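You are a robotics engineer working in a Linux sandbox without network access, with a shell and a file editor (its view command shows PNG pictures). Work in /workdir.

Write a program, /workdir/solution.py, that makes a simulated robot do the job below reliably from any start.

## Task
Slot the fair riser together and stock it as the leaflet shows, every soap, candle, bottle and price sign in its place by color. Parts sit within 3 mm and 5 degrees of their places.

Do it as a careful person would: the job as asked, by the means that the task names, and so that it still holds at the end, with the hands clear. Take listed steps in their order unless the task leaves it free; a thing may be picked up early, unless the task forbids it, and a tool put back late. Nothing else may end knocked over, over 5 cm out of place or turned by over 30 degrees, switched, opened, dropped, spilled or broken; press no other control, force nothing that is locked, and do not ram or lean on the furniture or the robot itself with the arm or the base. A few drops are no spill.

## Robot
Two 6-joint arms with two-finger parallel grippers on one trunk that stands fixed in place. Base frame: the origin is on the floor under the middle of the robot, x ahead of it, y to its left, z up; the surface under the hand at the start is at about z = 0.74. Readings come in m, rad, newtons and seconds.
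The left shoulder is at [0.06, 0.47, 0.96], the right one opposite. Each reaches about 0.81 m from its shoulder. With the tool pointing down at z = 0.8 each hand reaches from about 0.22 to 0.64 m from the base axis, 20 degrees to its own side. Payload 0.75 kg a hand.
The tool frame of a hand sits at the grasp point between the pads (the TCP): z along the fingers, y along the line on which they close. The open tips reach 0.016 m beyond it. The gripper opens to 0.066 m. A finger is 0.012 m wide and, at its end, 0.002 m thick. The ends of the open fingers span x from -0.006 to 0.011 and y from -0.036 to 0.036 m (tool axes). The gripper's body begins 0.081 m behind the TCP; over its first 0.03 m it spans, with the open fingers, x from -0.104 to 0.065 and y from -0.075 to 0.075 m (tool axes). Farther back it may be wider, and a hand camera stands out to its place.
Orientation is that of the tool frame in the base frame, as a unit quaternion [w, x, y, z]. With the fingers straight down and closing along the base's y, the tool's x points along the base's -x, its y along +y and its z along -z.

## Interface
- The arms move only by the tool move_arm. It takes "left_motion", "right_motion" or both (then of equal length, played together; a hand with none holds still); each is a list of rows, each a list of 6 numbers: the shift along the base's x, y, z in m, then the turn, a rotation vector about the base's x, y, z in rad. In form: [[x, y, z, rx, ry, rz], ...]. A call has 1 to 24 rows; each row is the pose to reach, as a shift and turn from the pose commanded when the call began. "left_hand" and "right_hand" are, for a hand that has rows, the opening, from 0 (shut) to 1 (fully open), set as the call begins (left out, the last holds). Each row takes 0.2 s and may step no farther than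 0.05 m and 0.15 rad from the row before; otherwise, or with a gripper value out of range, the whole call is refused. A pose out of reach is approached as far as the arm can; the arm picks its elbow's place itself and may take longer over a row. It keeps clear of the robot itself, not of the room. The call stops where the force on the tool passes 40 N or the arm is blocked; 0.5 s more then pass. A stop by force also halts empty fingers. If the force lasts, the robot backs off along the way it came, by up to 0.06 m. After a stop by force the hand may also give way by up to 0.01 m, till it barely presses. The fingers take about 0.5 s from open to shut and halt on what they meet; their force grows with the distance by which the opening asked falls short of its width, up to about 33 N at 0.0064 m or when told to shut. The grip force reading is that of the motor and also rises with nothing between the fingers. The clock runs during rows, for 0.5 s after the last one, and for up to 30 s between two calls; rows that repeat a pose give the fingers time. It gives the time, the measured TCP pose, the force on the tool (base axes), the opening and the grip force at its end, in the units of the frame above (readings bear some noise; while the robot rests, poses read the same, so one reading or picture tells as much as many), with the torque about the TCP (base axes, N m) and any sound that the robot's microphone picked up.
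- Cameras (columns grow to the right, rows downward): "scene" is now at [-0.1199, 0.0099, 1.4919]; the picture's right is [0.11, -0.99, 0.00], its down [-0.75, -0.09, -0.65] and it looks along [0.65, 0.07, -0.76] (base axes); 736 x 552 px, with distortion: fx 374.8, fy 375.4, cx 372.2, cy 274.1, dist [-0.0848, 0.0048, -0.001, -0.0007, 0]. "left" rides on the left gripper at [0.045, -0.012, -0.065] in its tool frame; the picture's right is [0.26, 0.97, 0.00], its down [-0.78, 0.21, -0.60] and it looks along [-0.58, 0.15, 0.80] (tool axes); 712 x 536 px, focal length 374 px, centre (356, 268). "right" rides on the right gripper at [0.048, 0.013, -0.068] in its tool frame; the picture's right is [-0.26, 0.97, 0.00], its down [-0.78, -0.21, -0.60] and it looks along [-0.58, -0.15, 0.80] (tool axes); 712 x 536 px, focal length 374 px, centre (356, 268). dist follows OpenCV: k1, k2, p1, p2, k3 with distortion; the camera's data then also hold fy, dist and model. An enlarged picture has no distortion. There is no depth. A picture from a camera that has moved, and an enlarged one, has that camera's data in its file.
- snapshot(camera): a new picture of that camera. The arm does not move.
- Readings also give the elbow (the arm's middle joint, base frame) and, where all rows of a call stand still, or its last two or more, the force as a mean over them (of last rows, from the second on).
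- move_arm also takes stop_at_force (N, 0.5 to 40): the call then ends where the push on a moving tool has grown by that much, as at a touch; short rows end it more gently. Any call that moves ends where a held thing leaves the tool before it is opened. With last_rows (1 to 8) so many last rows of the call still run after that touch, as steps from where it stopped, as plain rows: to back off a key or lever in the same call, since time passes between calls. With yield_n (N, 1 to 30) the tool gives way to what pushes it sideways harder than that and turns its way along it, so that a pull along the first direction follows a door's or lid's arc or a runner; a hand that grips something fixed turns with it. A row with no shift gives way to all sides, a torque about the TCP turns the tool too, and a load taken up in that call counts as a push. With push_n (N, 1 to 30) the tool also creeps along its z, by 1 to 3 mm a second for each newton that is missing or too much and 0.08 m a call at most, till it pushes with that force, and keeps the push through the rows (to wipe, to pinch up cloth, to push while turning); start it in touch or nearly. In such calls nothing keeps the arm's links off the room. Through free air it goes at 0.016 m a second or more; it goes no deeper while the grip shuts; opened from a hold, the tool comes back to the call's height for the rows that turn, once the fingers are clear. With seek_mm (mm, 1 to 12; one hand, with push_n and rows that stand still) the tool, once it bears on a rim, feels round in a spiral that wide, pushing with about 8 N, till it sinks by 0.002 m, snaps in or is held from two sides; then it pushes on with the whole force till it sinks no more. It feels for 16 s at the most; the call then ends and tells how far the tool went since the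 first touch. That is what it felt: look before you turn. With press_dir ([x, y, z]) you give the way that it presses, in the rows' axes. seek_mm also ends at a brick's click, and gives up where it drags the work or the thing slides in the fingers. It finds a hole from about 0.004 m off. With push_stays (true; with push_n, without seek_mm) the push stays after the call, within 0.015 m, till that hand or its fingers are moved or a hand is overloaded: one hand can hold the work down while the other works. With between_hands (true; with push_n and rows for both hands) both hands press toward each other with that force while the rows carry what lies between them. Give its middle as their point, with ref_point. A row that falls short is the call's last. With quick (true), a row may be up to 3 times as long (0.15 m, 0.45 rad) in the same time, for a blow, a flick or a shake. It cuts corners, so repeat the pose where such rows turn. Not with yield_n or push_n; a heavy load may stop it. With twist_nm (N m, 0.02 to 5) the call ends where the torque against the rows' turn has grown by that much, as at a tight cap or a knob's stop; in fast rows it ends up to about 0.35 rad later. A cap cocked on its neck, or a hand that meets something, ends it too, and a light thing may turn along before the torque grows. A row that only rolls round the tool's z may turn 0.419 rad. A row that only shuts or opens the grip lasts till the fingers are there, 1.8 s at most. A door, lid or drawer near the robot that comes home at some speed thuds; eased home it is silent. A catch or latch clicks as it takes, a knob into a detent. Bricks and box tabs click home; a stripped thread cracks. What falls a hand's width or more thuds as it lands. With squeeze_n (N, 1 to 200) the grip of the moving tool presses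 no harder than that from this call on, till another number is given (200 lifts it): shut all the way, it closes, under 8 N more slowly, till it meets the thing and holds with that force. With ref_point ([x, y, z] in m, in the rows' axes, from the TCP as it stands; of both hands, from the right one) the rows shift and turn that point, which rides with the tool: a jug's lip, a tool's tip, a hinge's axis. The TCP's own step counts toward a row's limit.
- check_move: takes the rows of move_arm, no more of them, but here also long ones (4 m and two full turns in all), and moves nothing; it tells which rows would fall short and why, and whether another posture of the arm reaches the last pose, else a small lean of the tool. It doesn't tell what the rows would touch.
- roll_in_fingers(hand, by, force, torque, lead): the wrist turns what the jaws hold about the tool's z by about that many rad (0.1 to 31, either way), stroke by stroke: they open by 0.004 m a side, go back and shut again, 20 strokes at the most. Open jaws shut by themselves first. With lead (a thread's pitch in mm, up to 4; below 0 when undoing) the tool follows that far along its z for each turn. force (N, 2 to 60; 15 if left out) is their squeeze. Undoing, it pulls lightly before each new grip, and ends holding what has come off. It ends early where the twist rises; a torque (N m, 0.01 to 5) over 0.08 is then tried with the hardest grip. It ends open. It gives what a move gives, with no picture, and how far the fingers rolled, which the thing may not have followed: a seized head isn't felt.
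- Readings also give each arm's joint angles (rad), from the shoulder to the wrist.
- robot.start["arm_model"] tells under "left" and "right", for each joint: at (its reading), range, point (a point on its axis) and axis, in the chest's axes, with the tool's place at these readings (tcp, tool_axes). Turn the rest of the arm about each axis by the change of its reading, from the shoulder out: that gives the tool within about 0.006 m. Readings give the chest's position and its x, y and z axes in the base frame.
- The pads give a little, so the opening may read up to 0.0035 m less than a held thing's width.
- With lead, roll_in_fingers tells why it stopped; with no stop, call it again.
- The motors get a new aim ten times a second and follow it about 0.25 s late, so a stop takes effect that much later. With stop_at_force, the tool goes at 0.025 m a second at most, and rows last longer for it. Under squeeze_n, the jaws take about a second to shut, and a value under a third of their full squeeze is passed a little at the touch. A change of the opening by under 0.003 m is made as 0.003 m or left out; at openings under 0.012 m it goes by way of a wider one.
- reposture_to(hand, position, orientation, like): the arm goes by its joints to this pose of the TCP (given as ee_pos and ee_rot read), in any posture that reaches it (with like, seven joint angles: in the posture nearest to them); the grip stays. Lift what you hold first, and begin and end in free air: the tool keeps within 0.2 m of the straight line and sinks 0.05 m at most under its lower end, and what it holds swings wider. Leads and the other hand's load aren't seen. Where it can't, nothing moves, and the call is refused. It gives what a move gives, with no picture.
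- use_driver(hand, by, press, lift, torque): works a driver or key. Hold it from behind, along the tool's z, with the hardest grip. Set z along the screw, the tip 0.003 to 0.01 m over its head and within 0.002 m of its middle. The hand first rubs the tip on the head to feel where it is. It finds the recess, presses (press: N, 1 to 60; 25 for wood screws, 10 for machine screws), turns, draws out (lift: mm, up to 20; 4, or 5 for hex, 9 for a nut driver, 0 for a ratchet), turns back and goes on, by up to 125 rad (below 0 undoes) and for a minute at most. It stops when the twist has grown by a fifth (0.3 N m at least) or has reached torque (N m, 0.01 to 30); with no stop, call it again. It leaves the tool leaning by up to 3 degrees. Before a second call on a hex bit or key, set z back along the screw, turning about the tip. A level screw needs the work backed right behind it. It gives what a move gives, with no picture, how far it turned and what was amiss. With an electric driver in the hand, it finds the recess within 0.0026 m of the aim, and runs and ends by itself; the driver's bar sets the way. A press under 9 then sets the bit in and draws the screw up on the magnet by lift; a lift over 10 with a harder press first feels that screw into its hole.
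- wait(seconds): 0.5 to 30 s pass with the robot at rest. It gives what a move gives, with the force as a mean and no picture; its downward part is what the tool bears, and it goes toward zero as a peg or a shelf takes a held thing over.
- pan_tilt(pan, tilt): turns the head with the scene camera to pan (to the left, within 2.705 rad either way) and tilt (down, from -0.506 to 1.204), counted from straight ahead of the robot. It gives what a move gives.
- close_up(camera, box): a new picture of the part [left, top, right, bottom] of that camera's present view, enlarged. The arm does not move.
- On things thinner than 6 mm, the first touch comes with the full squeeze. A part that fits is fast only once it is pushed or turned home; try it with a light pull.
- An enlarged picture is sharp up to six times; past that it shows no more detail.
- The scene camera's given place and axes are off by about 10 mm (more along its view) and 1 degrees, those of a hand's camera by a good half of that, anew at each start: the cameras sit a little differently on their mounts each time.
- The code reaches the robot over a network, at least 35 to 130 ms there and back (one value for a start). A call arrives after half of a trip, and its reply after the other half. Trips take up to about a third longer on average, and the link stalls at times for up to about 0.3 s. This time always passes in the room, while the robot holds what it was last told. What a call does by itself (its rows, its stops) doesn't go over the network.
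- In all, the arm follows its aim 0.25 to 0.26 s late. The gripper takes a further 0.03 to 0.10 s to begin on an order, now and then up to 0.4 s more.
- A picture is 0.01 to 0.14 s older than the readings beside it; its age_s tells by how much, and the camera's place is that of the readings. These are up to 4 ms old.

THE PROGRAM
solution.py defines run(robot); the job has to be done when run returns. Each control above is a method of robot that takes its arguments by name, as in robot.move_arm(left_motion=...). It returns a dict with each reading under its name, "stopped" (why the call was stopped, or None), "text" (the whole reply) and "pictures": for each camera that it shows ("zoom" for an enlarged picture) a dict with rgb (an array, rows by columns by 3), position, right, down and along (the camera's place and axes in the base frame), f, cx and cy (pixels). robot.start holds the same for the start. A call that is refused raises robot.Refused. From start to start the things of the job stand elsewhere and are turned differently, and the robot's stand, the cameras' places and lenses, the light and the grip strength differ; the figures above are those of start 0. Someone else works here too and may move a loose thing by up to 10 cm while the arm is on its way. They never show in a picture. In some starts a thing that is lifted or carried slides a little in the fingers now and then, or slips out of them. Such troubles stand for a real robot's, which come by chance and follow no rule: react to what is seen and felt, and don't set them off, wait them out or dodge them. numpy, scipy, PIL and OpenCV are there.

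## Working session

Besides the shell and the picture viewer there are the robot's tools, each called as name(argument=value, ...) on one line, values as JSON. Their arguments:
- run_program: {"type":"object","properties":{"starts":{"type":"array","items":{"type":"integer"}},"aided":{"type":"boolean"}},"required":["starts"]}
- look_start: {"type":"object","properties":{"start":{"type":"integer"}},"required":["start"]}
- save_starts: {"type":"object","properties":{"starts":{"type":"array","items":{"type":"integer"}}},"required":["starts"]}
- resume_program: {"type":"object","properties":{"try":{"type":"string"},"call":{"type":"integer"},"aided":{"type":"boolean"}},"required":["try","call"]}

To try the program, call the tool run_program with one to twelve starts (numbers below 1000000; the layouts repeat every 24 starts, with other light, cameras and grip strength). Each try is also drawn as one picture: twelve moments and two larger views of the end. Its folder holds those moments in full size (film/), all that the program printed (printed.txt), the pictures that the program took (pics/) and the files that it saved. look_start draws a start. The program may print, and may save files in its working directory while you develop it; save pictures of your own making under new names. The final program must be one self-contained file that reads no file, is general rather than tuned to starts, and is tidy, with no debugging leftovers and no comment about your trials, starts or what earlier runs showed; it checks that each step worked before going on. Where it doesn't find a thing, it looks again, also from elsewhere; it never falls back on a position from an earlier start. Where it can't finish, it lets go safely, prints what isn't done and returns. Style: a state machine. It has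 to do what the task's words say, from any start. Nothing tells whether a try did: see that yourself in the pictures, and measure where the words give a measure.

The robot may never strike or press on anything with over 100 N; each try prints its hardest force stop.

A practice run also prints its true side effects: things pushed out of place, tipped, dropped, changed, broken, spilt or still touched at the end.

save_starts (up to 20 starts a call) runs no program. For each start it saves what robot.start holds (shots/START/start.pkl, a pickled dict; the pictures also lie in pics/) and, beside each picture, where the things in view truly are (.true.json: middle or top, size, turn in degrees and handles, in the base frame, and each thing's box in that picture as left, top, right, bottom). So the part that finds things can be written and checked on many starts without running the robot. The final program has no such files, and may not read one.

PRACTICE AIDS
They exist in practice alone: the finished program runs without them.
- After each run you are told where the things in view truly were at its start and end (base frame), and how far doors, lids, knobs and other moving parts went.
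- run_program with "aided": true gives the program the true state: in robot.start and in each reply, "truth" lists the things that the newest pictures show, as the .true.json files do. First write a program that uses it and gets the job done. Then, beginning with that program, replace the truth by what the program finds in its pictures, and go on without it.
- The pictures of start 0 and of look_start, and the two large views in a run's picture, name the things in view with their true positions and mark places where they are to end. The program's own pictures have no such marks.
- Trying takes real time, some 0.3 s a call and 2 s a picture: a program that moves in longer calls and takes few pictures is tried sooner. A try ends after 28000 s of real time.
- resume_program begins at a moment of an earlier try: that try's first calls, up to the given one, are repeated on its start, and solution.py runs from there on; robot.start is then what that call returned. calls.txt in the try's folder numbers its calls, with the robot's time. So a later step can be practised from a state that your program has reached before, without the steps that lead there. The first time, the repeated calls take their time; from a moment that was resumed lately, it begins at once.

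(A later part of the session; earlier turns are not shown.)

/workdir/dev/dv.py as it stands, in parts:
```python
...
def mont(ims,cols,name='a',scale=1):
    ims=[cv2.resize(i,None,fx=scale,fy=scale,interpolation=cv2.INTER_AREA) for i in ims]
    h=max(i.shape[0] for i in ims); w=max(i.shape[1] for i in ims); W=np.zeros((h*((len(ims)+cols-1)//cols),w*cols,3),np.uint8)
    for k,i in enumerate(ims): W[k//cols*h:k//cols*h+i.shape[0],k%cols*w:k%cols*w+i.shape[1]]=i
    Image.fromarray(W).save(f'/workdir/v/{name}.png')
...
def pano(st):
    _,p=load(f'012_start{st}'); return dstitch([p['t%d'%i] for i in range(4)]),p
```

```bash
cd /workdir/dev/src; cat e_vision.py f_finder.py
```

```text
# ---------------------------------------------------------------- fitting shapes to pictures

class View:
    """One picture with the pose of its camera; `screens` are the parts of the robot as they stood."""

    def __init__(self, picture, camera_pose, screens=()):
        self.rgb = picture["rgb"]
        self.focal = float(picture["f"])
        self.centre = np.array([picture["cx"], picture["cy"]]) - 0.5
        self.size = np.array(self.rgb.shape[1::-1])
        self.pose = camera_pose
        self.screens = list(screens)

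    @cached_property
    def smooth(self):
        return cv2.GaussianBlur(self.rgb.astype(np.float32), (0, 0), 0.7)

    @property
    def eye(self):
        return self.pose[:3, 3]

    def project(self, points):
        seen = apply(inverse(self.pose), points)
        return seen[..., :2] / np.maximum(seen[..., 2:], 1e-4) * self.focal + self.centre, seen[..., 2]

    def rays(self, pixels):
        flat = (np.atleast_2d(pixels) - self.centre) / self.focal
        return np.c_[flat, np.ones(len(flat))] @ self.pose[:3, :3].T

    def inside(self, pixels, depth, border=4):
        return (depth > 0.02) & (pixels > border).all(-1) & (pixels < self.size - 1 - border).all(-1)

    def shows(self, points, bodies):
        return self.inside(*self.project(points)) & ~hidden(self.eye, points, bodies + self.screens)


def sample(image, pixels):
    """The image's values at an array of pixel rows."""
    return cv2.remap(image, pixels.astype(np.float32), None, cv2.INTER_LINEAR)


def hidden(eye, points, bodies):
    """Which points the bodies hide from the eye."""
    result = np.zeros(len(points), bool)
    if not len(points):
        return result
    rays = points - eye
    lengths = np.linalg.norm(rays, axis=1)
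    for body in bodies:
        to_centre = body.centre - eye
        nearest = np.clip(rays @ to_centre / lengths, 0, lengths)
        passing = to_centre @ to_centre - 2 * nearest * (rays @ to_centre) / lengths + nearest ** 2
        index = np.nonzero((passing < body.shape.radius ** 2) & ~result)[0]
        if len(index):
            start, local = apply(inverse(body.pose), eye), rays[index] @ body.pose[:3, :3]
            for solid in body.shape.solids:
                result[index] |= solid.crossed(start, local)
    return result


def facing(shape, eyes, index=slice(None)):
    """Which edge samples would show from eyes in the shape's frame, if nothing hid them."""
    edges, kind = shape.edges[index], shape.edge_kind[index]
    a, b = (eyes @ edges[:, i].T > (edges[:, i] * edges[:, 0]).sum(1) for i in (2, 3))
    return np.where(kind == OUTLINE, a ^ b, np.where(kind == SHARP, a | b, a & b))


def visible_edges(view, thing, bodies, gap):
    """Edge samples that show in the view, about `gap` pixels apart."""
    index = np.nonzero(facing(thing.shape, apply(inverse(thing.pose), view.eye)))[0]
    edges = thing.shape.edges[index]
    pixels, depth = view.project(apply(thing.pose, edges[:, 0]))
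    onward = view.project(apply(thing.pose, edges[:, 0] + edges[:, 1] * Shape.EDGE_STEP * MM))[0]
    step = np.minimum(np.linalg.norm(onward - pixels, axis=1), gap) * view.inside(pixels, depth)
    index = index[np.diff(np.floor(np.cumsum(step) / gap), prepend=0) > 0]
    probes = apply(thing.pose, thing.shape.edges[index, 4])
    return index[~hidden(view.eye, probes, bodies + view.screens)]


def edge_peaks(view, pixels, tangents, normals, reach, count=5):
    """The strongest steps of colour across each edge sample: their offsets and weights."""
    steps = np.arange(-reach - 2, reach + 3, dtype=np.float32)
    across = pixels[:, None] + steps[:, None] * normals[:, None]
    profile = sum(sample(view.smooth, np.clip(across + along * tangents[:, None], 0, view.size - 1))
                  for along in (-2, 0, 2)) / 3
    slope = np.linalg.norm(profile[:, 2:] - profile[:, :-2], axis=2) / 2
    before, at, after = slope[:, :-2], slope[:, 1:-1], slope[:, 2:]
    offset = steps[2:-2] + np.clip((before - after) / np.minimum(2 * (before - 2 * at + after), -1e-6), -.5, .5)
    weight = np.where((at >= before) & (at > after), at * at / (at * at + 25), 0)
    best = np.argsort(-weight, axis=1)[:, :count]
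    return np.take_along_axis(offset, best, 1), np.take_along_axis(weight, best, 1)


class Unknown:
    """A rigid motion to be found, shared by views and things, with its expected covariance."""

    def __init__(self, members, pivot, covariance):
        self.members = list(members)
        self.pivot = np.array(pivot, float)
        self.prior = self.covariance = covariance
        self.root = np.linalg.cholesky(covariance)
        self.state = np.zeros(6)

    def move(self, step):
        change = self.root @ step
        motion = twist(change, self.pivot)
        self.pivot, self.state = self.pivot + change[:3], self.state + step
        for member in self.members:
            member.pose = motion @ member.pose

    def effect(self, points, directions):
        """How far the points move along the directions for each unit of the state."""
        return np.c_[directions, np.cross(points - self.pivot, directions)] @ self.root


class Fit:
    """Moves the unknowns till the things' edges lie on the edges in the views."""

    def __init__(self, views, things, bodies, unknowns):
        self.views, self.things, self.bodies, self.unknowns = views, things, bodies, unknowns
        self.random = np.random.default_rng(len(views) + len(things))
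        self.seen = {}
        rows = self.measure(2, 8)[0]
        for i, unknown in enumerate(unknowns):
            spread = np.linalg.norm(rows[:, 6 * i:6 * i + 6], axis=1)
            reach = min(2.5 * np.percentile(spread[spread > 0], 75), 90) if spread.any() else 0
            while reach > 7:
                self.search(i, int(reach))
                self.seen = {}
                reach /= 2.5
        for reach, widths in ((8, (3, 2.5, 2, 1.5)), (5, (1.5, 1.2, 1, 1)), (4, (1, .8, .8))):
            self.descend(reach, widths)
            self.seen = {} if reach == 8 else self.seen
        for i, unknown in enumerate(unknowns):
            unknown.covariance = unknown.root @ self.covariance[6 * i:6 * i + 6, 6 * i:6 * i + 6] @ unknown.root.T

    def measure(self, reach, gap, only=None):
        """For every edge sample: its motion in pixels per unknown, and the edges found near it."""
        rows, offsets, weights = [np.zeros((0, 6 * len(self.unknowns)))], [np.zeros((0, 5))], [np.zeros((0, 5))]
        trust, slack, self.groups = [np.zeros(0)], [np.zeros(0)], []
        for view, thing in itertools.product(self.views, self.things):
            if only and (thing in only.members) == (view in only.members):
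                continue
            if (view, thing, gap) not in self.seen:
                self.seen[view, thing, gap] = visible_edges(view, thing, self.bodies, gap)
            index = self.seen[view, thing, gap]
            if not len(index):
                continue
            edges = thing.shape.edges[index]
            points = apply(thing.pose, edges[:, 0])
            pixels, depth = view.project(points)
            tangents = view.project(apply(thing.pose, edges[:, 0] + 1e-4 * edges[:, 1]))[0] - pixels
            tangents /= np.linalg.norm(tangents, axis=1)[:, None] + 1e-12
            normals = np.c_[-tangents[:, 1], tangents[:, 0]]
            gain = np.c_[normals * view.focal, -(normals * (pixels - view.centre)).sum(1)]
            gain = gain / depth[:, None] @ view.pose[:3, :3].T
            offset, weight = edge_peaks(view, pixels, tangents, normals, reach)
            signs = [(thing in u.members) - (view in u.members) for u in self.unknowns]
            rows.append(np.hstack([sign * u.effect(points, gain) if sign else np.zeros((len(index), 6))
                                   for sign, u in zip(signs, self.unknowns)]))
            offsets.append(offset)
            weights.append(weight)
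            trust.append(thing.shape.edge_trust[index])
            slack.append(0.2 * MM * view.focal / depth)
            self.groups.append((view, thing, len(index)))
        self.trust, self.slack = np.concatenate(trust), np.concatenate(slack)
        return np.vstack(rows), np.vstack(offsets), np.vstack(weights)

    def search(self, i, reach, tries=1200):
        """A random search over one unknown's linearised motion, narrowing round by round."""
        unknown = self.unknowns[i]
        rows, offsets, weights = self.measure(reach, 8, unknown)
        if not len(rows):
            return
        some = self.random.permutation(len(rows))[:300]
        rows, offsets = rows[some, 6 * i:6 * i + 6], offsets[some]
        weights = weights[some] * self.trust[some, None] / self.trust[some].mean()
        steps, mean, spread = np.arange(-reach, reach + 1), np.zeros(6), np.eye(6)
        for width in np.geomspace(max(reach / 5, 1.5), max(reach / 20, 1.2), 6):
            gain = (weights[..., None] * np.exp(-0.5 * ((steps - offsets[..., None]) / width) ** 2)).max(1)
            gain -= gain.mean(1, keepdims=True)
            gain[:, [0, -1]] = 0
            root = np.linalg.cholesky(spread + 1e-9 * np.eye(6))
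            trials = np.vstack([mean, mean + self.random.standard_normal((tries, 6)) @ root.T])
            column = np.clip(np.rint(trials @ rows.T).astype(int) + reach, 0, 2 * reach)
            score = gain[np.arange(len(rows)), column].mean(1) - 0.002 * ((trials + unknown.state) ** 2).sum(1)
            best = trials[np.argsort(-score)[:tries // 40]]
            mean, spread = best[:8].mean(0), 1.5 * np.cov(best.T)
        unknown.move(mean)

    def descend(self, reach, widths):
        """Reweighted least squares on the nearest strong edge of each sample."""
        rows, offsets, weights = self.measure(reach, 5)
        state = np.concatenate([u.state for u in self.unknowns])
        step, every = np.zeros(len(state)), np.arange(len(rows))
        for width in widths:
            errors = offsets - (rows @ step)[:, None]
            matches = weights * np.exp(-0.5 * errors ** 2 / (width ** 2 + self.slack[:, None] ** 2))
            best = matches.argmax(1)
            self.match = matches[every, best]
            weighted = rows.T * (self.match * self.trust / (2 + 4 * self.slack ** 2))
            self.covariance = np.linalg.inv(weighted @ rows + np.eye(len(step)))
            step = step + self.covariance @ (weighted @ errors[every, best] - step - state)
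        for unknown, part in zip(self.unknowns, step.reshape(-1, 6)):
            unknown.move(part)

    def score(self, thing=None, view=None):
        """The share of the visible edges that were found, and how many samples that rests on."""
        chosen = np.concatenate([np.zeros(0)] + [np.full(n, thing in (None, t) and view in (None, v))
                                                 for v, t, n in self.groups]) * self.trust
        return (chosen * self.match).sum() / max(chosen.sum(), 8), chosen.sum()

    def spread(self, a, b, point):
        """How far thing a may yet be off from thing b at a point, along x, y and z."""
        rows = np.hstack([((a in u.members) - (b in u.members)) * u.effect(np.tile(point, (3, 1)), np.eye(3))
                          for u in self.unknowns])
        return np.sqrt(np.diag(rows @ self.covariance @ rows.T))


# ---------------------------------------------------------------- finding things

# Each paint in light and in shade, as log(red/green), log(blue/green) and log(brightness),
# counted from the colour of the tray.
PAINTS = {
    "blue": ((-0.47, 0.78, -0.15), (-0.28, 0.62, -0.95)), "pink": ((0.12, 0.45, 0.35), (0.24, 0.33, -0.55)),
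    "green": ((-0.36, 0.03, 0.15), (-0.54, -0.14, -0.4), (-0.26, -0.06, -0.6)),
    "purple": ((0, 0.67, 0.25), (0.09, 0.8, -0.3), (0.05, 0.5, -0.55)),
    "red": ((0.8, 0.33, -0.45), (0.8, -0.2, -1.35)), "coral": ((0.55, 0.25, -0.1), (0.52, 0, -0.9)),
    "teal": ((-0.78, 0.38, -0.1), (-0.26, 0.08, -0.75)), "yellow": ((-0.04, -0.52, 0.1), (0.08, -0.75, -0.7)),
    "orange": ((0.33, -0.28, -0.05), (0.48, -0.45, -0.65)), "white": ((-0.17, 0.34, 0.5), (-0.08, 0.22, -0.15)),
    "tin": ((-0.2, 0.37, 0.35), (-0.12, 0.3, -0.3)), "sage": ((-0.3, 0.22, 0.15), (-0.22, 0.1, -0.9)),
    "slate": ((-0.28, 0.36, -0.8), (-0.08, 0.2, -1.6)), "cherry": ((0.17, -0.14, 0), (0.21, -0.18, -0.4)),
    "walnut": ((0.04, 0.2, -0.8), (0.18, -0.1, -1.15)), "mat": ((-0.6, 0.16, -0.35), (-0.55, 0.1, -0.6)),
}
SHADES = np.stack(np.meshgrid(np.arange(-1.2, 1.2, 0.04), np.arange(-1.2, 1.2, 0.04),
                              np.arange(-2.4, 1.2, 0.15), indexing="ij"), -1)
RESTS = np.array([np.eye(3), about(0, np.pi / 2), about(0, -np.pi / 2),
                  about(1, np.pi / 2), about(1, -np.pi / 2), about(0, np.pi)])


@cache
def paint_table(paint):
    """How much each shade is like the paint."""
    tones = [np.add(a, np.subtract(b, a) * share) for a, b in itertools.combinations(PAINTS[paint], 2)
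             for share in np.linspace(0, 1, 6)]
    distance = np.min([(((SHADES - tone) / (0.09, 0.12, 0.3)) ** 2).sum(-1) for tone in tones], 0)
    return np.exp(-0.5 * distance).astype(np.float32).ravel()


class Ground:
    """The height of the surface on which a thing would rest, all over the table."""

    CELL = 2 * MM

    def __init__(self, bench, things):
        self.map = np.full((700, 900), -1, np.float32)
        tops = [apply(bench.pose, solid.corners) for solid in bench.shape.solids[:2]]
        tops += [apply(thing.pose, thing.shape.box) for thing in things if thing.shape.bears_things]
        for top in sorted(tops, key=lambda points: points[:, 2].max()):
            outline = cv2.convexHull(self.cells(top)[:, ::-1].astype(np.int32))
            cv2.fillConvexPoly(self.map, outline, float(np.sort(top[:, 2])[4:].mean()))

    def cells(self, points):
        return np.clip(np.rint((points[..., :2] + (0.1, 0.9)) / self.CELL).astype(int), 0, (699, 899))

    def height(self, points):
        cells = self.cells(points)
        return self.map[cells[..., 0], cells[..., 1]]

    def resting_doubt(self, thing):
        """A thing that lies over an edge may lean; one on even ground doesn't."""
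        heights = self.height(apply(thing.pose, thing.shape.box))
        if np.ptp(heights) < 3 * MM:
            return doubt((4, 4, 1.2), (0.6, 0.6, 4))
        lean = min(12, 0.4 / thing.shape.radius + 2)
        return doubt(5, (lean, lean, 4))


class Finder:
    """Searches one view for things, by their paint and their edges."""

    BLURS = (5, 2.5, 1.2)

    def __init__(self, view, bench, room, things):
        self.view, self.bench, self.room = view, bench, room
        self.random = np.random.default_rng(int(view.rgb[::16, ::16].sum()))
        tray = apply(bench.pose, self.random.uniform((-0.2, -0.43, 0.001), (0.13, 0.43, 0.001), (1500, 3)))
        tray = tray[view.shows(tray, things)]
        colours = (sample(view.smooth, view.project(tray)[0][None]) if len(tray) > 20 else view.smooth).reshape(-1, 3)
        bright = colours[np.argsort(colours[:, 1])[len(colours) * 55 // 100:len(colours) * 85 // 100]]
        tones = np.log(view.smooth * 1.08 / np.median(bright, 0).clip(20) + 0.02)
        features = (tones[..., 0] - tones[..., 1], tones[..., 2] - tones[..., 1], tones.mean(2))
        origin, step = SHADES[0, 0, 0], SHADES[1, 1, 1] - SHADES[0, 0, 0]
        self.shades = np.ravel_multi_index([np.rint((f - o) / s).astype(int) for f, o, s in zip(features, origin, step)],
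                                           SHADES.shape[:3], mode="clip")
        dx, dy = (cv2.Sobel(view.smooth, cv2.CV_32F, *order, scale=1 / 8) for order in ((1, 0), (0, 1)))
        grain = np.dstack([(dy * dy - dx * dx).sum(2), -2 * (dx * dy).sum(2)])
        grain /= (dx * dx + dy * dy).sum(2)[..., None] + 40
        self.grain = [cv2.GaussianBlur(grain, (0, 0), blur) * np.float32(np.sqrt(blur)) for blur in self.BLURS]

    def likeness(self, paint):
        return paint_table(paint)[self.shades]

    def covered(self, bodies):
        """Where the bodies fill the view."""
        mask = np.zeros(self.shades.shape, np.uint8)
        for body in bodies:
            for solid in body.shape.solids:
                pixels, depth = self.view.project(apply(body.pose, solid.corners))
                if depth.min() > 0.005:
                    cv2.fillConvexPoly(mask, cv2.convexHull(np.rint(pixels).astype(np.int32)), 1)
        return mask > 0

    def rate(self, shape, turns, places, level):
        """How well the shape would match at each of many poses."""
        view = self.view
        turns, places = view.pose[:3, :3].T @ turns, apply(inverse(view.pose), places)
        eyes = -np.einsum("nji,nj->ni", turns, places)
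        turns, places = turns.astype(np.float32), places.astype(np.float32)[..., None]

        def pixels(seen):
            return (seen[:, :2] / seen[:, 2:].clip(0.01) * view.focal).transpose(0, 2, 1) + view.centre

        painted = 0
        for paint, skin in self.skin.items():
            shown = eyes @ skin[:, 1].T > (skin[:, 0] * skin[:, 1]).sum(1)
            values = sample(self.maps[paint][level], pixels(turns @ skin[:, 0].T + places))
            painted += (values * shown).sum(1) / shown.sum(1).clip(2) / len(self.skin)
        edges = shape.edges[self.some_edges].astype(np.float32)
        seen, heading = turns @ edges[:, 0].T + places, turns @ edges[:, 1].T
        u, v = (heading[:, i] * seen[:, 2] - seen[:, i] * heading[:, 2] for i in (0, 1))
        grain = sample(self.grain[level], pixels(seen))
        lined = (grain[..., 0] * (u * u - v * v) + grain[..., 1] * 2 * u * v) / (u * u + v * v + 1e-9)
        shown = facing(shape, eyes, self.some_edges)
        return painted * (0.4 + (lined * shown).sum(1) / shown.sum(1).clip(8))

    def prepare(self, shape, covered):
        self.skin = {paint: self.random.permutation(skin)[:48 // len(shape.skin)].astype(np.float32)
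                     for paint, skin in shape.skin.items()}
        plain = np.where(covered, 0.25, 1).astype(np.float32)
        self.maps = {paint: [cv2.GaussianBlur(self.likeness(paint) * plain, (0, 0), blur * 0.6) for blur in self.BLURS]
                     for paint in shape.skin}
        bends = np.linalg.norm(np.cross(shape.edges[:, 2], shape.edges[:, 3]), axis=1)
        share = np.where(shape.edge_kind == OUTLINE, 0.3 * bends, 1) * np.sqrt(shape.edge_trust)
        self.some_edges = self.random.choice(len(share), 90, False, share / share.sum())

    def scatter(self, shape, ground, covered, count):
        """Poses that put a painted spot of the shape on a pixel of that colour."""
        pixels, spots = [], []
        for paint, skin in self.skin.items():
            weight = (self.maps[paint][-1] * ~covered)[::2, ::2].astype(float) ** 2
            weight = (weight / (0.03 + cv2.blur(weight, (41, 41))).clip(0.03)).ravel() + 1e-12
            chosen = self.random.choice(len(weight), count // len(self.skin), p=weight / weight.sum())
            pixels.append(2 * np.array(np.unravel_index(chosen, covered[::2, ::2].shape)[::-1]).T)
            spots.append(self.random.choice(skin[:, 0], len(chosen)))
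        rays, count = self.view.rays(np.vstack(pixels)), sum(map(len, spots))
        rests = RESTS[self.random.choice(6, count, p=(0.6, 0.12, 0.12, 0.05, 0.05, 0.06))]
        turns = about(2, self.random.uniform(0, 2 * np.pi, count)) @ rests
        arms = np.einsum("nij,nj->ni", turns, np.vstack(spots) - shape.centre)
        levels = np.where(self.random.random(count) < 0.75, TRAY_TOP - 0.004,
                          self.random.choice(np.unique(ground.map)[1:], count))
        rise = levels + arms[:, 2] - (turns[:, 2] @ (shape.box - shape.centre).T).min(1) - self.view.eye[2]
        return turns, self.view.eye + rays * (rise / np.minimum(rays[:, 2], -0.05))[:, None] - arms

    def breed(self, shape, ground, turns, centres):
        """Keeps the best poses and tries others near them, ever nearer; returns the best apart."""
        for level, step in ((0, 1), (0, 0.6), (1, 0.35), (1, 0.2), (2, 0.1), (2, 0)):
            centres[:, 2] = ground(centres) - (turns[:, 2] @ (shape.box - shape.centre).T).min(1)
            order = np.argsort(-self.rate(shape, turns, centres - turns @ shape.centre, level))[:600]
            leaders, chosen = [], []
            while len(order) and len(leaders) < 6:
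                alike = ((np.linalg.norm(centres[order] - centres[order[0]], axis=1) < 0.025)
                         & (abs(turns[order, 2] @ turns[order[0], 2]) > 0.7))
                leaders.append(order[0])
                chosen += list(order[alike][:24 // (1 + len(leaders) // 2)])
                order = order[~alike]
            if step:
                children = np.repeat(chosen, 14)
                noise = self.random.standard_normal((len(children), 3)) * step * (np.arange(len(children)) % 14 > 0)[:, None]
                turns = about(2, noise[:, 2] * 0.012 / shape.radius) @ turns[children]
                centres = centres[children] + noise * (7 * MM + 0.05 * shape.radius)
        return [pose(centres[i] - turns[i] @ shape.centre, turns[i]) for i in leaders]

    def paint_match(self, thing, bodies):
        """The mean likeness of the thing's skin where it shows, less if little of it shows."""
        means, shares = [], []
        for paint, skin in thing.shape.skin.items():
            points, normals = apply(thing.pose, skin[:, 0]), skin[:, 1] @ thing.pose[:3, :3].T
            area = ((self.view.eye - points) * normals).sum(1).clip(0)
            shown = (area > 0) & self.view.shows(points + MM * normals, bodies)
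            shares.append(area[shown].sum() / max(area.sum(), 1e-6))
            if shown.any():
                columns, rows = np.rint(self.view.project(points[shown])[0]).astype(int).T
                means.append(np.average(paint_table(paint)[self.shades[rows, columns]], 0, area[shown]))
        return np.mean(means) * np.sqrt(np.mean(shares)) if means else 0

    def best_of(self, thing, guesses, others):
        """The guess that fits best, as a mark and a body with its doubt."""
        ground, best = Ground(self.bench, others), (0, None)
        for guess in guesses:
            trial = Body(thing.name, thing.shape, guess)
            if self.paint_match(trial, others) < max(0.1, best[0]):
                continue
            unknown = Unknown([trial], trial.centre, ground.resting_doubt(trial))
            edges, support = Fit([self.view], [trial], others + [trial, self.bench], [unknown]).score()
            trial.doubt = unknown.covariance
            sunk = clearance(apply(trial.pose, trial.shape.probes)[None], 0, others + [self.room])[0] < -3.5 * MM
            mark = edges * self.paint_match(trial, others) * min(1, support / 20) * (0.5 if sunk else 1)
            best = max(best, (mark, trial), key=lambda result: result[0])
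        return best

    def search(self, thing, others):
        """Looks for the thing all over the view."""
        ground = Ground(self.bench, others)
        upright = [other for other in others if not other.shape.bears_things]
        covered = self.covered(upright + self.view.screens + [self.room])
        self.prepare(thing.shape, covered)
        guesses = self.scatter(thing.shape, ground, covered, int(5000 + 50000 * thing.shape.radius))
        return self.best_of(thing, self.breed(thing.shape, ground.height, *guesses), others)
```

```bash
cd /workdir/dev; cat dv.py p1.py p2.py e8.py e9.py xl.py
```

```text
import os
os.environ.setdefault('OPENBLAS_NUM_THREADS','1')
import sys,glob,pickle,json,time
from PIL import Image
for f in sorted(glob.glob('/workdir/dev/src/*.py')): exec(compile(open(f).read(),f,'exec'))
np.set_printoptions(precision=4,suppress=True,linewidth=200)
def campose(p): return pose(p['position'],nearest_rotation(np.array([p['right'],p['down'],p['along']]).T))
def load(run): return pickle.load(open(f'/workdir/runs/{run}/log.pkl','rb'))
def overlay(v,things,bodies=None,k=1,gap=3,screens=False):
    im=cv2.resize(v.rgb,None,fx=k,fy=k,interpolation=cv2.INTER_CUBIC)
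    for t in things:
        i=visible_edges(v,t,things if bodies is None else bodies,gap)
        for u,kd in zip((v.project(apply(t.pose,t.shape.edges[i,0]))[0]+0.5)*k-0.5,t.shape.edge_kind[i]): cv2.circle(im,(int(round(u[0])),int(round(u[1]))),0 if k<2 else 1,(255,0,255) if kd!=INNER else (0,0,255),-1)
    for b in v.screens if screens else ():
        for s in b.shape.solids:
            u,z=v.project(apply(b.pose,s.corners))
            if z.min()>0.005: cv2.polylines(im,[cv2.convexHull((u*k).astype(np.int32))],True,(0,255,0),1)
    return im
def mont(ims,cols,name='a',scale=1):
    ims=[cv2.resize(i,None,fx=scale,fy=scale,interpolation=cv2.INTER_AREA) for i in ims]
    h=max(i.shape[0] for i in ims); w=max(i.shape[1] for i in ims); W=np.zeros((h*((len(ims)+cols-1)//cols),w*cols,3),np.uint8)
    for k,i in enumerate(ims): W[k//cols*h:k//cols*h+i.shape[0],k%cols*w:k%cols*w+i.shape[1]]=i
    Image.fromarray(W).save(f'/workdir/v/{name}.png')
def truth(st):
    th={}
    for t in json.load(open(f'/workdir/shots/{st%24}/pics/000_scene.true.json'))['things']: th.setdefault(t['name'],[]).append(t)
    return th
def dstitch(pics,f=900,size=(1560,640),aim=(0.47,0.13,0.77)):
    eye=np.array(pics[0]['position']); z=unit(np.array(aim)-eye); T=frame(eye,z,np.cross(z,-LEFT))
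    K=np.array([[f,0,size[0]/2-.5],[0,f,size[1]/2-.5],[0,0,1]]); out=np.zeros((size[1],size[0],3),np.uint8)
    for p in pics:
        Kp=np.array([[p['f'],0,p['cx']-.5],[0,p['f'],p['cy']-.5],[0,0,1]]); H=Kp@campose(p)[:3,:3].T@T[:3,:3]@np.linalg.inv(K)
        cv2.warpPerspective(p['rgb'],H,size,out,cv2.INTER_LINEAR|cv2.WARP_INVERSE_MAP,cv2.BORDER_TRANSPARENT)
    return View(dict(rgb=out,f=f,cx=size[0]/2,cy=size[1]/2),T)
SURV=[1,2,5,6,7,9,12,14,17,19,22,23]
def pano(st):
    _,p=load(f'012_start{st}'); return dstitch([p['t%d'%i] for i in range(4)]),p
from dv import *
t0=time.time()
SH={'riser base':base_shape(),'stepped side':side_shape(),'front rail':rail_shape(),'header sign':header_shape()}
for g,cs in COLOURS.items():
    SH[g+' shelf']=shelf_shape(g); SH[SIGN_COLOURS[g]+' price sign']=sign_shape(SIGN_COLOURS[g])
    for c in cs: SH[c+{'soap':' guest soap','candle':' travel candle','bottle':' bottle'}[g]]=dict(soap=soap_shape,candle=candle_shape,bottle=bottle_shape)[g](c)
BS=bench_shape(); print('build',time.time()-t0,{k:{p:len(s) for p,s in v.skin.items()} for k,v in SH.items()})
stats={}; ims=[]; out={}
for st in SURV:
    v,_=pano(st); th=truth(st); things=[]
    for n,L in th.items():
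        for t in L:
            if t['tilt']>0: continue
            things.append(Body(n,SH[n],pose([*t['centre'][:2],t['foot_top_z'][0]],about(2,(t['yaw']+90*(n=='riser base'))*DEG))))
    s=[t for t in things if t.name=='front rail'][0]; be=Body('bench',BS,s.pose@place(35,190,0))
    things.append(Body('blue price sign',SH['blue price sign'],be.pose@place(-115,-355,2,-90)))
    allb=things+[be]; t0=time.time(); u=Unknown([v],v.eye,doubt(12,1.2)); f=Fit([v],allb,allb,[u]); print(st,f.score(),u.state.round(1),'%.2fs'%(time.time()-t0))
    out[st]=(v.pose,be.pose)
    P=apply(be.pose,np.random.default_rng(0).uniform([-.2,-.43,0],[.13,.43,0],(500,3))); P=P[v.shows(P+.001*UP,things)]
    white=np.median(sample(v.smooth,v.project(P)[0][None])[0],0); print('   white',white)
    for t in allb:
        for p,sk in t.shape.skin.items():
            Q=apply(t.pose,sk[:,0]); N=sk[:,1]@t.pose[:3,:3].T; ok=(((v.eye-Q)*N).sum(1)>0.1)&v.shows(Q+N*(.008 if 'shelf' in t.name else .001),allb)
            if ok.any(): stats.setdefault((p,t.name),[]).append(sample(v.smooth,v.project(Q[ok])[0][None])[0]/white)
    if st in(6,14): ims.append(overlay(v,allb))
for k,L in sorted(stats.items()):
    c=np.log(np.vstack(L)+.02); F=np.c_[c[:,0]-c[:,1],c[:,2]-c[:,1],c.mean(1)]; q=np.percentile(F,[16,50,84],axis=0)
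    print('%-8s %-22s'%k,len(F),' '.join('[%.2f %.2f %.2f]'%tuple(q[:,i]) for i in range(3)))
mont(ims,1); pickle.dump(out,open('/tmp/p1.pkl','wb'))
from dv import *
SH={'riser base':base_shape()}
for g in COLOURS: SH[g+' shelf']=shelf_shape(g)
SH.update({'front rail':rail_shape(),'header sign':header_shape(),'stepped side':side_shape(),'stepped side ':side_shape()})
for g,cs in COLOURS.items():
    SH[SIGN_COLOURS[g]+' price sign']=sign_shape(SIGN_COLOURS[g])
for g,cs in COLOURS.items():
    for c in cs: SH[c+{'soap':' guest soap','candle':' travel candle','bottle':' bottle'}[g]]=dict(soap=soap_shape,candle=candle_shape,bottle=bottle_shape)[g](c)
BS=bench_shape(); cal=pickle.load(open('/tmp/p1.pkl','rb')); ims=[]; stats={}
for st in [int(a) for a in sys.argv[1:]] or SURV:
    v,_=pano(st); th=truth(st); v.pose=cal[st][0]; be=Body('bench',BS,cal[st][1]); room=Body('room',room_shape(),be.pose); t0=time.time(); F=Finder(v,be,room,[]); found=[]; msg=[]
    for n,sh in SH.items():
        hints=HOLDER_SLOTS if 'price' in n else RACK_SLOTS if sh.radius>.1 and not sh.bears_things else []
        hints=[be.pose@h@f for h in hints for f in HALF_TURNS]; hints=[h for h in hints if all(np.linalg.norm(h[:3,3]-o.pose[:3,3])>.015 for o in found)]
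        m,t=F.best_of(Body(n,sh),hints,found) if hints else F.search(Body(n,sh),found); e=''
        if t is None: msg.append(n+' NONE'); continue
        if n.strip() in th:
            c=apply(t.pose,sh.box.mean(0)); d=min(np.linalg.norm(c-x['centre']) for x in th[n.strip()]); e='/%.0f'%(d*1e3)+'!!'*int(d>.013)
        msg.append('%s %.2f%s%s'%(''.join(w[:2] for w in n.split()),m,e,'' if abs(t.pose[2,2])>.85 else ' LY'))
        if m>0.05: found.append(t)
    print(st,'%.1fs'%(time.time()-t0),' '.join(msg)); ims.append(overlay(v,found,gap=2)[:,800:])
    for t in found:
        for p,sk in t.shape.skin.items():
            Q=apply(t.pose,sk[:,0]); N=sk[:,1]@t.pose[:3,:3].T; ok=(((v.eye-Q)*N).sum(1)>0.08)&v.shows(Q+N*.001,found)
            if ok.any() and ('bottle' in t.name or p in('sage','slate','coral','pink')): c,r=np.rint(v.project(Q[ok])[0]).astype(int).T; stats.setdefault((p,t.name),[]).append(SHADES.reshape(-1,3)[F.shades[r,c]])
for k,L in sorted(stats.items()):
    F=np.vstack(L); F=F[np.argsort(F[:,2])]; n=len(F)
    print('%-8s %-22s'%k,n,[np.median(F[int(a*n):int(b*n)],0).round(2).tolist() for a,b in((.05,.3),(.35,.65),(.7,.95))])
mont(ims,3,scale=.8)
import sys,time,pickle; sys.path.insert(0,'/workdir/dev')
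exec(open('/workdir/dev/src/a_geometry.py').read()); exec(open('/workdir/dev/src/b_kinematics.py').read())
from xl import X,reading,R2quat,lookpose,campose
class A:
    def __init__(s,x,side): s.x=x; s.side=side; s.q=solve_joints(side,x.T(side)); s.aim=s.q.copy(); s.dir=np.zeros(6); s.bias=np.zeros(6); s.data=[]
    def read(s): s.q=solve_joints(s.side,s.x.T(s.side),s.q)
    def rep(s,T):
        q=solve_joints(s.side,T); s.x.call('reposture_to',hand=s.side,position=T[:3,3].tolist(),orientation=R2quat(T[:3,:3]),like=np.insert(q,2,0).tolist())
        s.aim=q; s.q=q; s.read(); sag,play=joint_drag(s.side,s.q); s.dir=np.clip((s.aim-s.q+sag)/play,-1,1)
    def send(s,aims,**k):
        for i in range(0,len(aims),24):
            C=forward(s.side,s.aim); r=s.x.call('move_arm',**{s.side+'_motion':[difference(C,forward(s.side,a)).tolist() for a in aims[i:i+24]]},**k); s.aim=aims[i:i+24][-1]
            if r['stopped']: print('STOP',r['stopped']); break
        s.read(); return r
    def go(s,T,step=0.03,hold=1,free=True,**k):
        A0=forward(s.side,s.q); d=difference(A0,T); n=int(max(1,np.ceil(np.linalg.norm(d[:3])/step),np.ceil(np.linalg.norm(d[3:])/0.11)))
        q=s.q; q0=q; aims=[]
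        for i in range(1,n+1):
            qn=solve_joints(s.side,between(A0,T,i/n),q); sag,play=joint_drag(s.side,qn)
            s.dir=np.clip(s.dir+(qn-q)/0.001,-1,1); aims.append(qn-sag+play*s.dir+s.bias); dq=qn-q; q=qn
        r=s.send(aims+[aims[-1]]*hold,**k)
        if free and not r['stopped']:
            s.data.append((s.side,s.aim.copy(),s.q.copy(),s.dir.copy(),q-q0))
            s.bias=s.bias+np.where(abs(s.dir)>.99,q-s.q,0)*0.8
        e=difference(T,forward(s.side,s.q)); print(s.side,'err',(e*1e3).round(1),'bias',(s.bias*1e3).round(0),r[s.side+'_contact_force'],r[s.side+'_gripper_width']); return r
    def grip(s,w,n=3,**k): return s.send([s.aim]*n,**{s.side+'_hand':w},**k)
def zoom(x,name,cam,P,half):
    p=x.last[cam]; T=campose(p); c=apply(inverse(T),P); n=c[:2]/c[2]; k=p.get('dist',[0])[0]; n=n*(1+k*(n@n))
    u=n*p['f']+[p['cx'],p['cy']]; h=half/c[2]*p['f']; H,W=p['rgb'].shape[:2]; hh=np.array([h,h*H/W]); u=np.clip(u,hh,[W,H]-hh)
    return x.pic(name,cam,np.r_[u-hh,u+hh])
def run(robot):
    x=X(robot); x.last={}; L=A(x,'left'); R=A(x,'right')
    try:
        x.pic('openL','left'); x.pic('openR','right')
        R.rep(frame([0.33,-0.33,1.06],-UP,LEFT))
        x.last['scene']=x.pic('sc','scene'); eye=np.array(x.last['scene']['position'])
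        P=np.array([0.36,0.0,1.10]); v=unit(P+0.1*LEFT-eye); z=unit(-LEFT-v*(v@-LEFT))
        for i,y in enumerate([v,np.cross(z,v),-np.cross(z,v)]):
            L.rep(frame(P,z,y)); zoom(x,'g%d'%i,'scene',P+0.11*LEFT,0.19)
        L.grip(0.12); zoom(x,'g3','scene',P+0.06*LEFT,0.12); zoom(x,'g4','scene',P+0.3*LEFT,0.35); L.grip(1)
        L.rep(frame([0.33,0.35,1.0],-UP,LEFT))
        G=np.array([0.468+0.035,-0.164,0.749+0.095]); z=np.array([np.sin(.7),0,-np.cos(.7)]); T=frame(G,z,LEFT)
        R.rep(shifted(T,-0.12*z+0.06*UP)); R.grip(0.36); R.go(shifted(T,-0.06*z)); R.go(shifted(T,-0.05*z)); x.pic('pre','right'); zoom(x,'pres','scene',G,0.2)
        R.go(T,0.015); R.go(T); zoom(x,'at','scene',G,0.2); r=R.grip(0,5); print(r['text']); zoom(x,'shut','scene',G,0.2); x.pic('shutr','right')
        R.go(shifted(T,0.05*UP),0.01); zoom(x,'lift','scene',G,0.2); x.pic('liftr','right'); R.go(shifted(T,0.1*UP))
        T2=twist(np.r_[-0.07,0.06,0.12,0,0,1.2],G)@T; R.go(T2); x.pic('showr','right')
        O=T2@inverse(T)@place(468,-164,749)
        zoom(x,'show','scene',apply(O,[0,0,.1]),0.19)
        for i,c in enumerate([(-.08,.03),(0,.05),(.08,.04),(.1,.2),(.07,.12)]): zoom(x,'show%d'%i,'scene',apply(O,[c[0],0,c[1]]),0.07)
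        # face-on to the left hand's camera
        T3=twist(np.r_[-0.05,0.10,0.12,0,0,0.1],G)@T; R.go(T3); O=T3@inverse(T)@place(468,-164,749)
        C=apply(O,[-0.02,0.3,0.16]); L.rep(lookpose('left',C,apply(O,[0,0,-0.0]),UP)); x.last['left']=x.pic('face','left')
        zoom(x,'faceall','left',apply(O,[0,0,.1]),0.19)
        for i,c in enumerate([(-.09,.03),(-.03,.05),(.03,.09),(.08,.02),(.1,.2),(.08,.12)]): zoom(x,'face%d'%i,'left',apply(O,[c[0],0,c[1]]),0.055)
        L.rep(frame([0.33,0.35,1.0],-UP,LEFT))
        O=place(499,-40,763+12); T4=O@inverse(place(468,-164,749))@T; R.go(shifted(T4,0.02*UP)); R.go(T4); R.go(T4); zoom(x,'hov','scene',apply(O,[0,0,.08]),0.17); zoom(x,'hov1','scene',apply(O,[0,0,0]),0.08); x.pic('hovr','right')
    finally: x.save(); pickle.dump(L.data+R.data,open('data.pkl','wb'))
import sys,time,pickle; sys.path.insert(0,'/workdir/dev')
exec(open('/workdir/dev/src/a_geometry.py').read()); exec(open('/workdir/dev/src/b_kinematics.py').read())
from xl import X,reading,R2quat,lookpose,campose
def run(robot):
    x=X(robot)
    for h in('left','right'):
        x.pics['start_'+h]=dict(robot.start['pictures'][h],r={a:b for a,b in robot.start.items() if a not in('pictures','text')})
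    try:
        for side,T in(('left',frame([0.36,0.40,1.17],[0.35,-0.1,-1],LEFT)),('right',frame([0.33,-0.27,1.2],[0.35,0.2,-1],LEFT))):
            x.call('reposture_to',hand=side,position=T[:3,3].tolist(),orientation=R2quat(T[:3,:3]),like=np.insert(solve_joints(side,T),2,0).tolist())
        x.call('pan_tilt',pan=0.15,tilt=0.88)
        p=x.pic('wide','scene'); T=campose(p)
        def px(P):
            c=apply(inverse(T),P); n=c[:,:2]/c[:,2:]; r2=(n*n).sum(1)[:,None]; k=p['dist']; return n*(1+k[0]*r2+k[1]*r2*r2)*p['f']+[p['cx'],p['cy']]
        for i,y in enumerate([0.64,0.28,-0.05,-0.38]):
            u=px(np.array([[a,y+b,z] for a,z in((0.22,.74),(0.68,0.80)) for b in(-.17,.17)])); c=(u.min(0)+u.max(0))/2; h=max(np.ptp(u[:,0]),np.ptp(u[:,1])*4/3)/2; hh=np.array([h,h*.75]); c=np.clip(c,hh,[736,552]-hh)
            x.pic('t%d'%i,'scene',np.r_[c-hh,c+hh])
        x.pic('pl','left'); x.pic('pr','right')
    finally: x.save()
import numpy as np, cv2, json
from scipy.spatial.transform import Rotation as Rot
def rotm(v): return cv2.Rodrigues(np.asarray(v,float).reshape(3,1))[0]
def rotv(R): return Rot.from_matrix(R).as_rotvec()
def pose(p=(0,0,0),R=None):
    T=np.eye(4); T[:3,3]=p
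    if R is not None: T[:3,:3]=R
    return T
def inv(T):
    return pose(-T[:3,:3].T@T[:3,3],T[:3,:3].T)
def unit(v):
    v=np.asarray(v,float); return v/np.linalg.norm(v)
def quat2R(q): return Rot.from_quat([q[1],q[2],q[3],q[0]]).as_matrix()
def R2quat(R):
    q=Rot.from_matrix(R).as_quat(); return [float(q[3]),float(q[0]),float(q[1]),float(q[2])]
def ortho(M):
    u,s,vt=np.linalg.svd(M); return u@vt
def campose(p): return pose(p['position'],ortho(np.array([p['right'],p['down'],p['along']]).T))
def reading(r,s): return pose(r[s+'_ee_pos'],quat2R(r[s+'_ee_rot']))
def back(p,uv,z=None,plane=None,T=None):
    T=campose(p) if T is None else T
    uv=np.atleast_2d(np.asarray(uv,float))
    K=np.array([[p['f'],0,p['cx']],[0,p.get('fy',p['f']),p['cy']],[0,0,1]])
    n=cv2.undistortPoints(uv.reshape(-1,1,2),K,np.asarray(p.get('dist',np.zeros(5)),float)).reshape(-1,2)
    d=np.c_[n,np.ones(len(n))]@T[:3,:3].T
    ax,val=(2,z) if plane is None else plane
    t=(val-T[ax,3])/d[:,ax]
    return T[:3,3]+d*t[:,None]
SIGN={'left':-1.0,'right':1.0}
UP_ARM=np.hypot(0.3,0.06); ARM_OFF=np.arctan2(0.06,0.3); FORE=0.3; HAND=0.1997
QLO=np.array([-3.054,-1.815,0.035,-3.054,-1.8326,-3.054]); QHI=np.array([3.054,1.2217,3.107,3.054,2.199,3.054])
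def Rx(a): c,s=np.cos(a),np.sin(a); return np.array([[1,0,0],[0,c,-s],[0,s,c]])
def Ry(a): c,s=np.cos(a),np.sin(a); return np.array([[c,0,s],[0,1,0],[-s,0,c]])
def Rz(a): c,s=np.cos(a),np.sin(a); return np.array([[c,-s,0],[s,c,0],[0,0,1]])
def shoulder(side): return np.array([0.06,-0.47*SIGN[side],0.96])
def fk(side,q,full=False):
    s=SIGN[side]; R1=Rz(s*q[0]); S=shoulder(side)
    E=S+R1@Ry(q[1]+ARM_OFF)@[0,0,UP_ARM]
    R3=R1@Ry(q[1]+q[2]-np.pi/2); W=E+R3@[FORE,0,0]
    R4=R3@Rx(s*q[3]); R5=R4@Ry(q[4]); R=R5@Rx(s*q[5])@Ry(np.pi/2)
    T=pose(W+R[:,2]*HAND,R)
    if full: return T,[S,S,E,W,W,W],[np.array([0,0,s]),R1[:,1],R1[:,1],s*R3[:,0],R4[:,1],s*R5[:,0]]
    return T
def ik(side,T,flip=False):
    s=SIGN[side]; d=T[:3,3]-HAND*T[:3,2]-shoulder(side); r=np.hypot(d[0],d[1]); L=np.linalg.norm(d)
    if L>UP_ARM+FORE-1e-4: return None
    az=np.arctan2(d[1],d[0])
    bend=np.arccos(np.clip((L*L-UP_ARM**2-FORE**2)/(2*UP_ARM*FORE),-1,1))
    q2=np.arctan2(r,d[2])-np.arctan2(FORE*np.sin(bend),UP_ARM+FORE*np.cos(bend))-ARM_OFF
    q3=bend+ARM_OFF
    M=(Rz(az)@Ry(q2+q3-np.pi/2)).T@T[:3,:3]@Ry(-np.pi/2)
    k=-1 if flip else 1
    q5=k*np.arccos(np.clip(M[0,0],-1,1)); q4=np.arctan2(k*M[1,0],-k*M[2,0]); q6=np.arctan2(k*M[0,1],k*M[0,2])
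    return np.array([s*az,q2,q3,s*q4,q5,s*q6])
def joints(r,side): return np.delete(np.array(r[side+'_joint angles']),2)
HE={'left':pose([0.0475,-0.0125,-0.0678],ortho(np.array([[0.256,-0.776,-0.577],[0.967,0.205,0.153],[0,-0.597,0.802]]))),
    'right':pose([0.0475,0.0125,-0.0678],ortho(np.array([[-0.256,-0.776,-0.577],[0.967,-0.205,-0.153],[0,-0.597,0.802]])))}
def tool(p,z,x):
    z=unit(z); x=np.asarray(x,float); x=unit(x-z*(x@z)); return pose(p,np.array([x,np.cross(z,x),z]).T)
def lookpose(side,C,P,down):
    a=unit(np.array(P,float)-C); d=np.asarray(down,float); d=unit(d-a*(d@a))
    return pose(C,np.array([np.cross(d,a),d,a]).T)@inv(HE[side])
import pickle
from PIL import Image
np.set_printoptions(precision=4,suppress=True,linewidth=200)
class X:
    def __init__(s,robot):
        s.robot=robot; s.r=robot.start; s.log=[]; s.pics={}
    def call(s,name,**k):
        r=getattr(s.robot,name)(**k)
        if 'left_ee_pos' in r: s.r=r
        s.log.append((name,k,{a:b for a,b in r.items() if a!='pictures'}))
        return r
    def T(s,side): return reading(s.r,side)
    def go(s,side,T,step=0.04,rstep=0.12,**k):
        A=s.T(side); d=T[:3,3]-A[:3,3]; w=rotv(T[:3,:3]@A[:3,:3].T)
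        n=int(max(1,np.ceil(np.linalg.norm(d)/step),np.ceil(np.linalg.norm(w)/rstep)))
        while n>0:
            m=min(n,24)
            rows=[[float(x) for x in np.r_[d,w]*(i/n)] for i in range(1,m+1)]
            r=s.call('move_arm',**{side+'_motion':rows},**k)
            d=d*(1-m/n); w=w*(1-m/n); n-=m
            if r['stopped']: print('stopped',r['stopped']); break
        return r
    def rep(s,side,T):
        q=ik(side,T)
        return s.call('reposture_to',hand=side,position=[float(x) for x in T[:3,3]],orientation=R2quat(T[:3,:3]),like=[float(x) for x in np.insert(q,2,0)])
    def pic(s,name,cam,box=None):
        r=s.call('snapshot',camera=cam) if box is None else s.call('close_up',camera=cam,box=[float(b) for b in box])
        p=dict(r['pictures'][cam if box is None else 'zoom']); p['cam']=cam
        p['r']={a:b for a,b in s.r.items() if a not in('pictures','text')}
        s.pics[name]=p; Image.fromarray(p['rgb']).save(name+'.png'); return p
    def save(s):
        pickle.dump((s.log,s.pics),open('log.pkl','wb'))
```

View /workdir/start0/pics/000_scene.png

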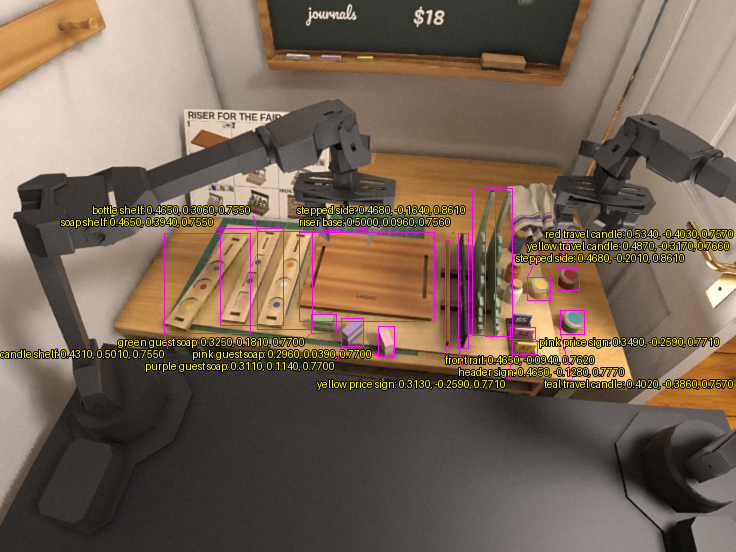

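```bash
cd /workdir/dev; python -c "
from dv import *
mont([pano(s)[0].rgb for s in (1,22,7)],1)
"; ls /workdir/runs/011_start0 /workdir/runs/013_start0; cat /workdir/shots/0/pics/000_scene.true.json | head -c 1500
```

```text
/workdir/runs/011_start0:
at.png
calls.txt
data.pkl
face.png
face0.png
face1.png
face2.png
face3.png
face4.png
face5.png
faceall.png
film
film.png
g0.png
g1.png
g2.png
g3.png
g4.png
hov.png
hov1.png
hovr.png
lift.png
liftr.png
log.pkl
openL.png
openR.png
pics
pre.png
pres.png
printed.txt
sc.png
show.png
show0.png
show1.png
show2.png
show3.png
show4.png
showr.png
shut.png
shutr.png
solution.py

/workdir/runs/013_start0:
calls.txt
door.png
far0.png
far1.png
far2.png
film
film.png
ga.png
ga0.png
ga1.png
ga2.png
gb.png
gb0.png
gb1.png
gb2.png
log.pkl
openL.png
openR.png
pics
printed.txt
ra.png
ra0.png
ra1.png
ra2.png
room0.png
room1.png
room2.png
room3.png
rs0.png
rs1.png
rs2.png
sa.png
sa0.png
sa1.png
sa2.png
sb.png
sb0.png
sb1.png
sb2.png
solution.py
{"time_s": 0.0, "things": [{"name": "riser base", "centre": [0.5, 0.096, 0.756], "size": [0.31, 0.255, 0.014], "yaw": -90.0, "tilt": 0, "foot_top_z": [0.749, 0.763], "box": [299, 232, 434, 321]}, {"name": "stepped side", "centre": [0.468, -0.164, 0.861], "size": [0.25, 0.008, 0.225], "yaw": 0.0, "tilt": 0, "foot_top_z": [0.749, 0.974], "box": [472, 187, 495, 335]}, {"name": "stepped side", "centre": [0.468, -0.201, 0.861], "size": [0.25, 0.008, 0.225], "yaw": 0.0, "tilt": 0, "foot_top_z": [0.749, 0.974], "box": [485, 188, 512, 336]}, {"name": "front rail", "centre": [0.465, -0.094, 0.762], "size": [0.31, 0.006, 0.026], "yaw": 0.0, "tilt": 0, "foot_top_z": [0.749, 0.775], "box": [445, 240, 449, 346]}, {"name": "header sign", "centre": [0.465, -0.128, 0.777], "size": [0.31, 0.006, 0.056], "yaw": 0.0, "tilt":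 0, "foot_top_z": [0.749, 0.805], "box": [458, 233, 468, 348]}, {"name": "soap shelf", "centre": [0.465, 0.394, 0.755], "size": [0.31, 0.058, 0.012], "yaw": 0.0, "tilt": 0, "foot_top_z": [0.749, 0.761], "box": [220, 228, 283, 325]}, {"name": "pink guest soap", "centre": [0.296, 0.039, 0.77], "size": [0.046, 0.02, 0.042], "yaw": 25.0, "tilt": 0, "foot_top_z": [0.749, 0.791], "box": [378, 326, 394, 356]}, {"name": "green guest soap", "centre": [0.325, 0.181, 0.77], "size": [0.046, 0.02, 0.042], "yaw": -90.0, "tilt": 0, "foot_top_z": [0.749, 0.791], "box": [311, 314, 336, 333]}, {"name": "purple guest soap", "centre": [0.311, 0.114, 0.77], "size": [0.046, 0.02, 0.042], "yaw": 1
```

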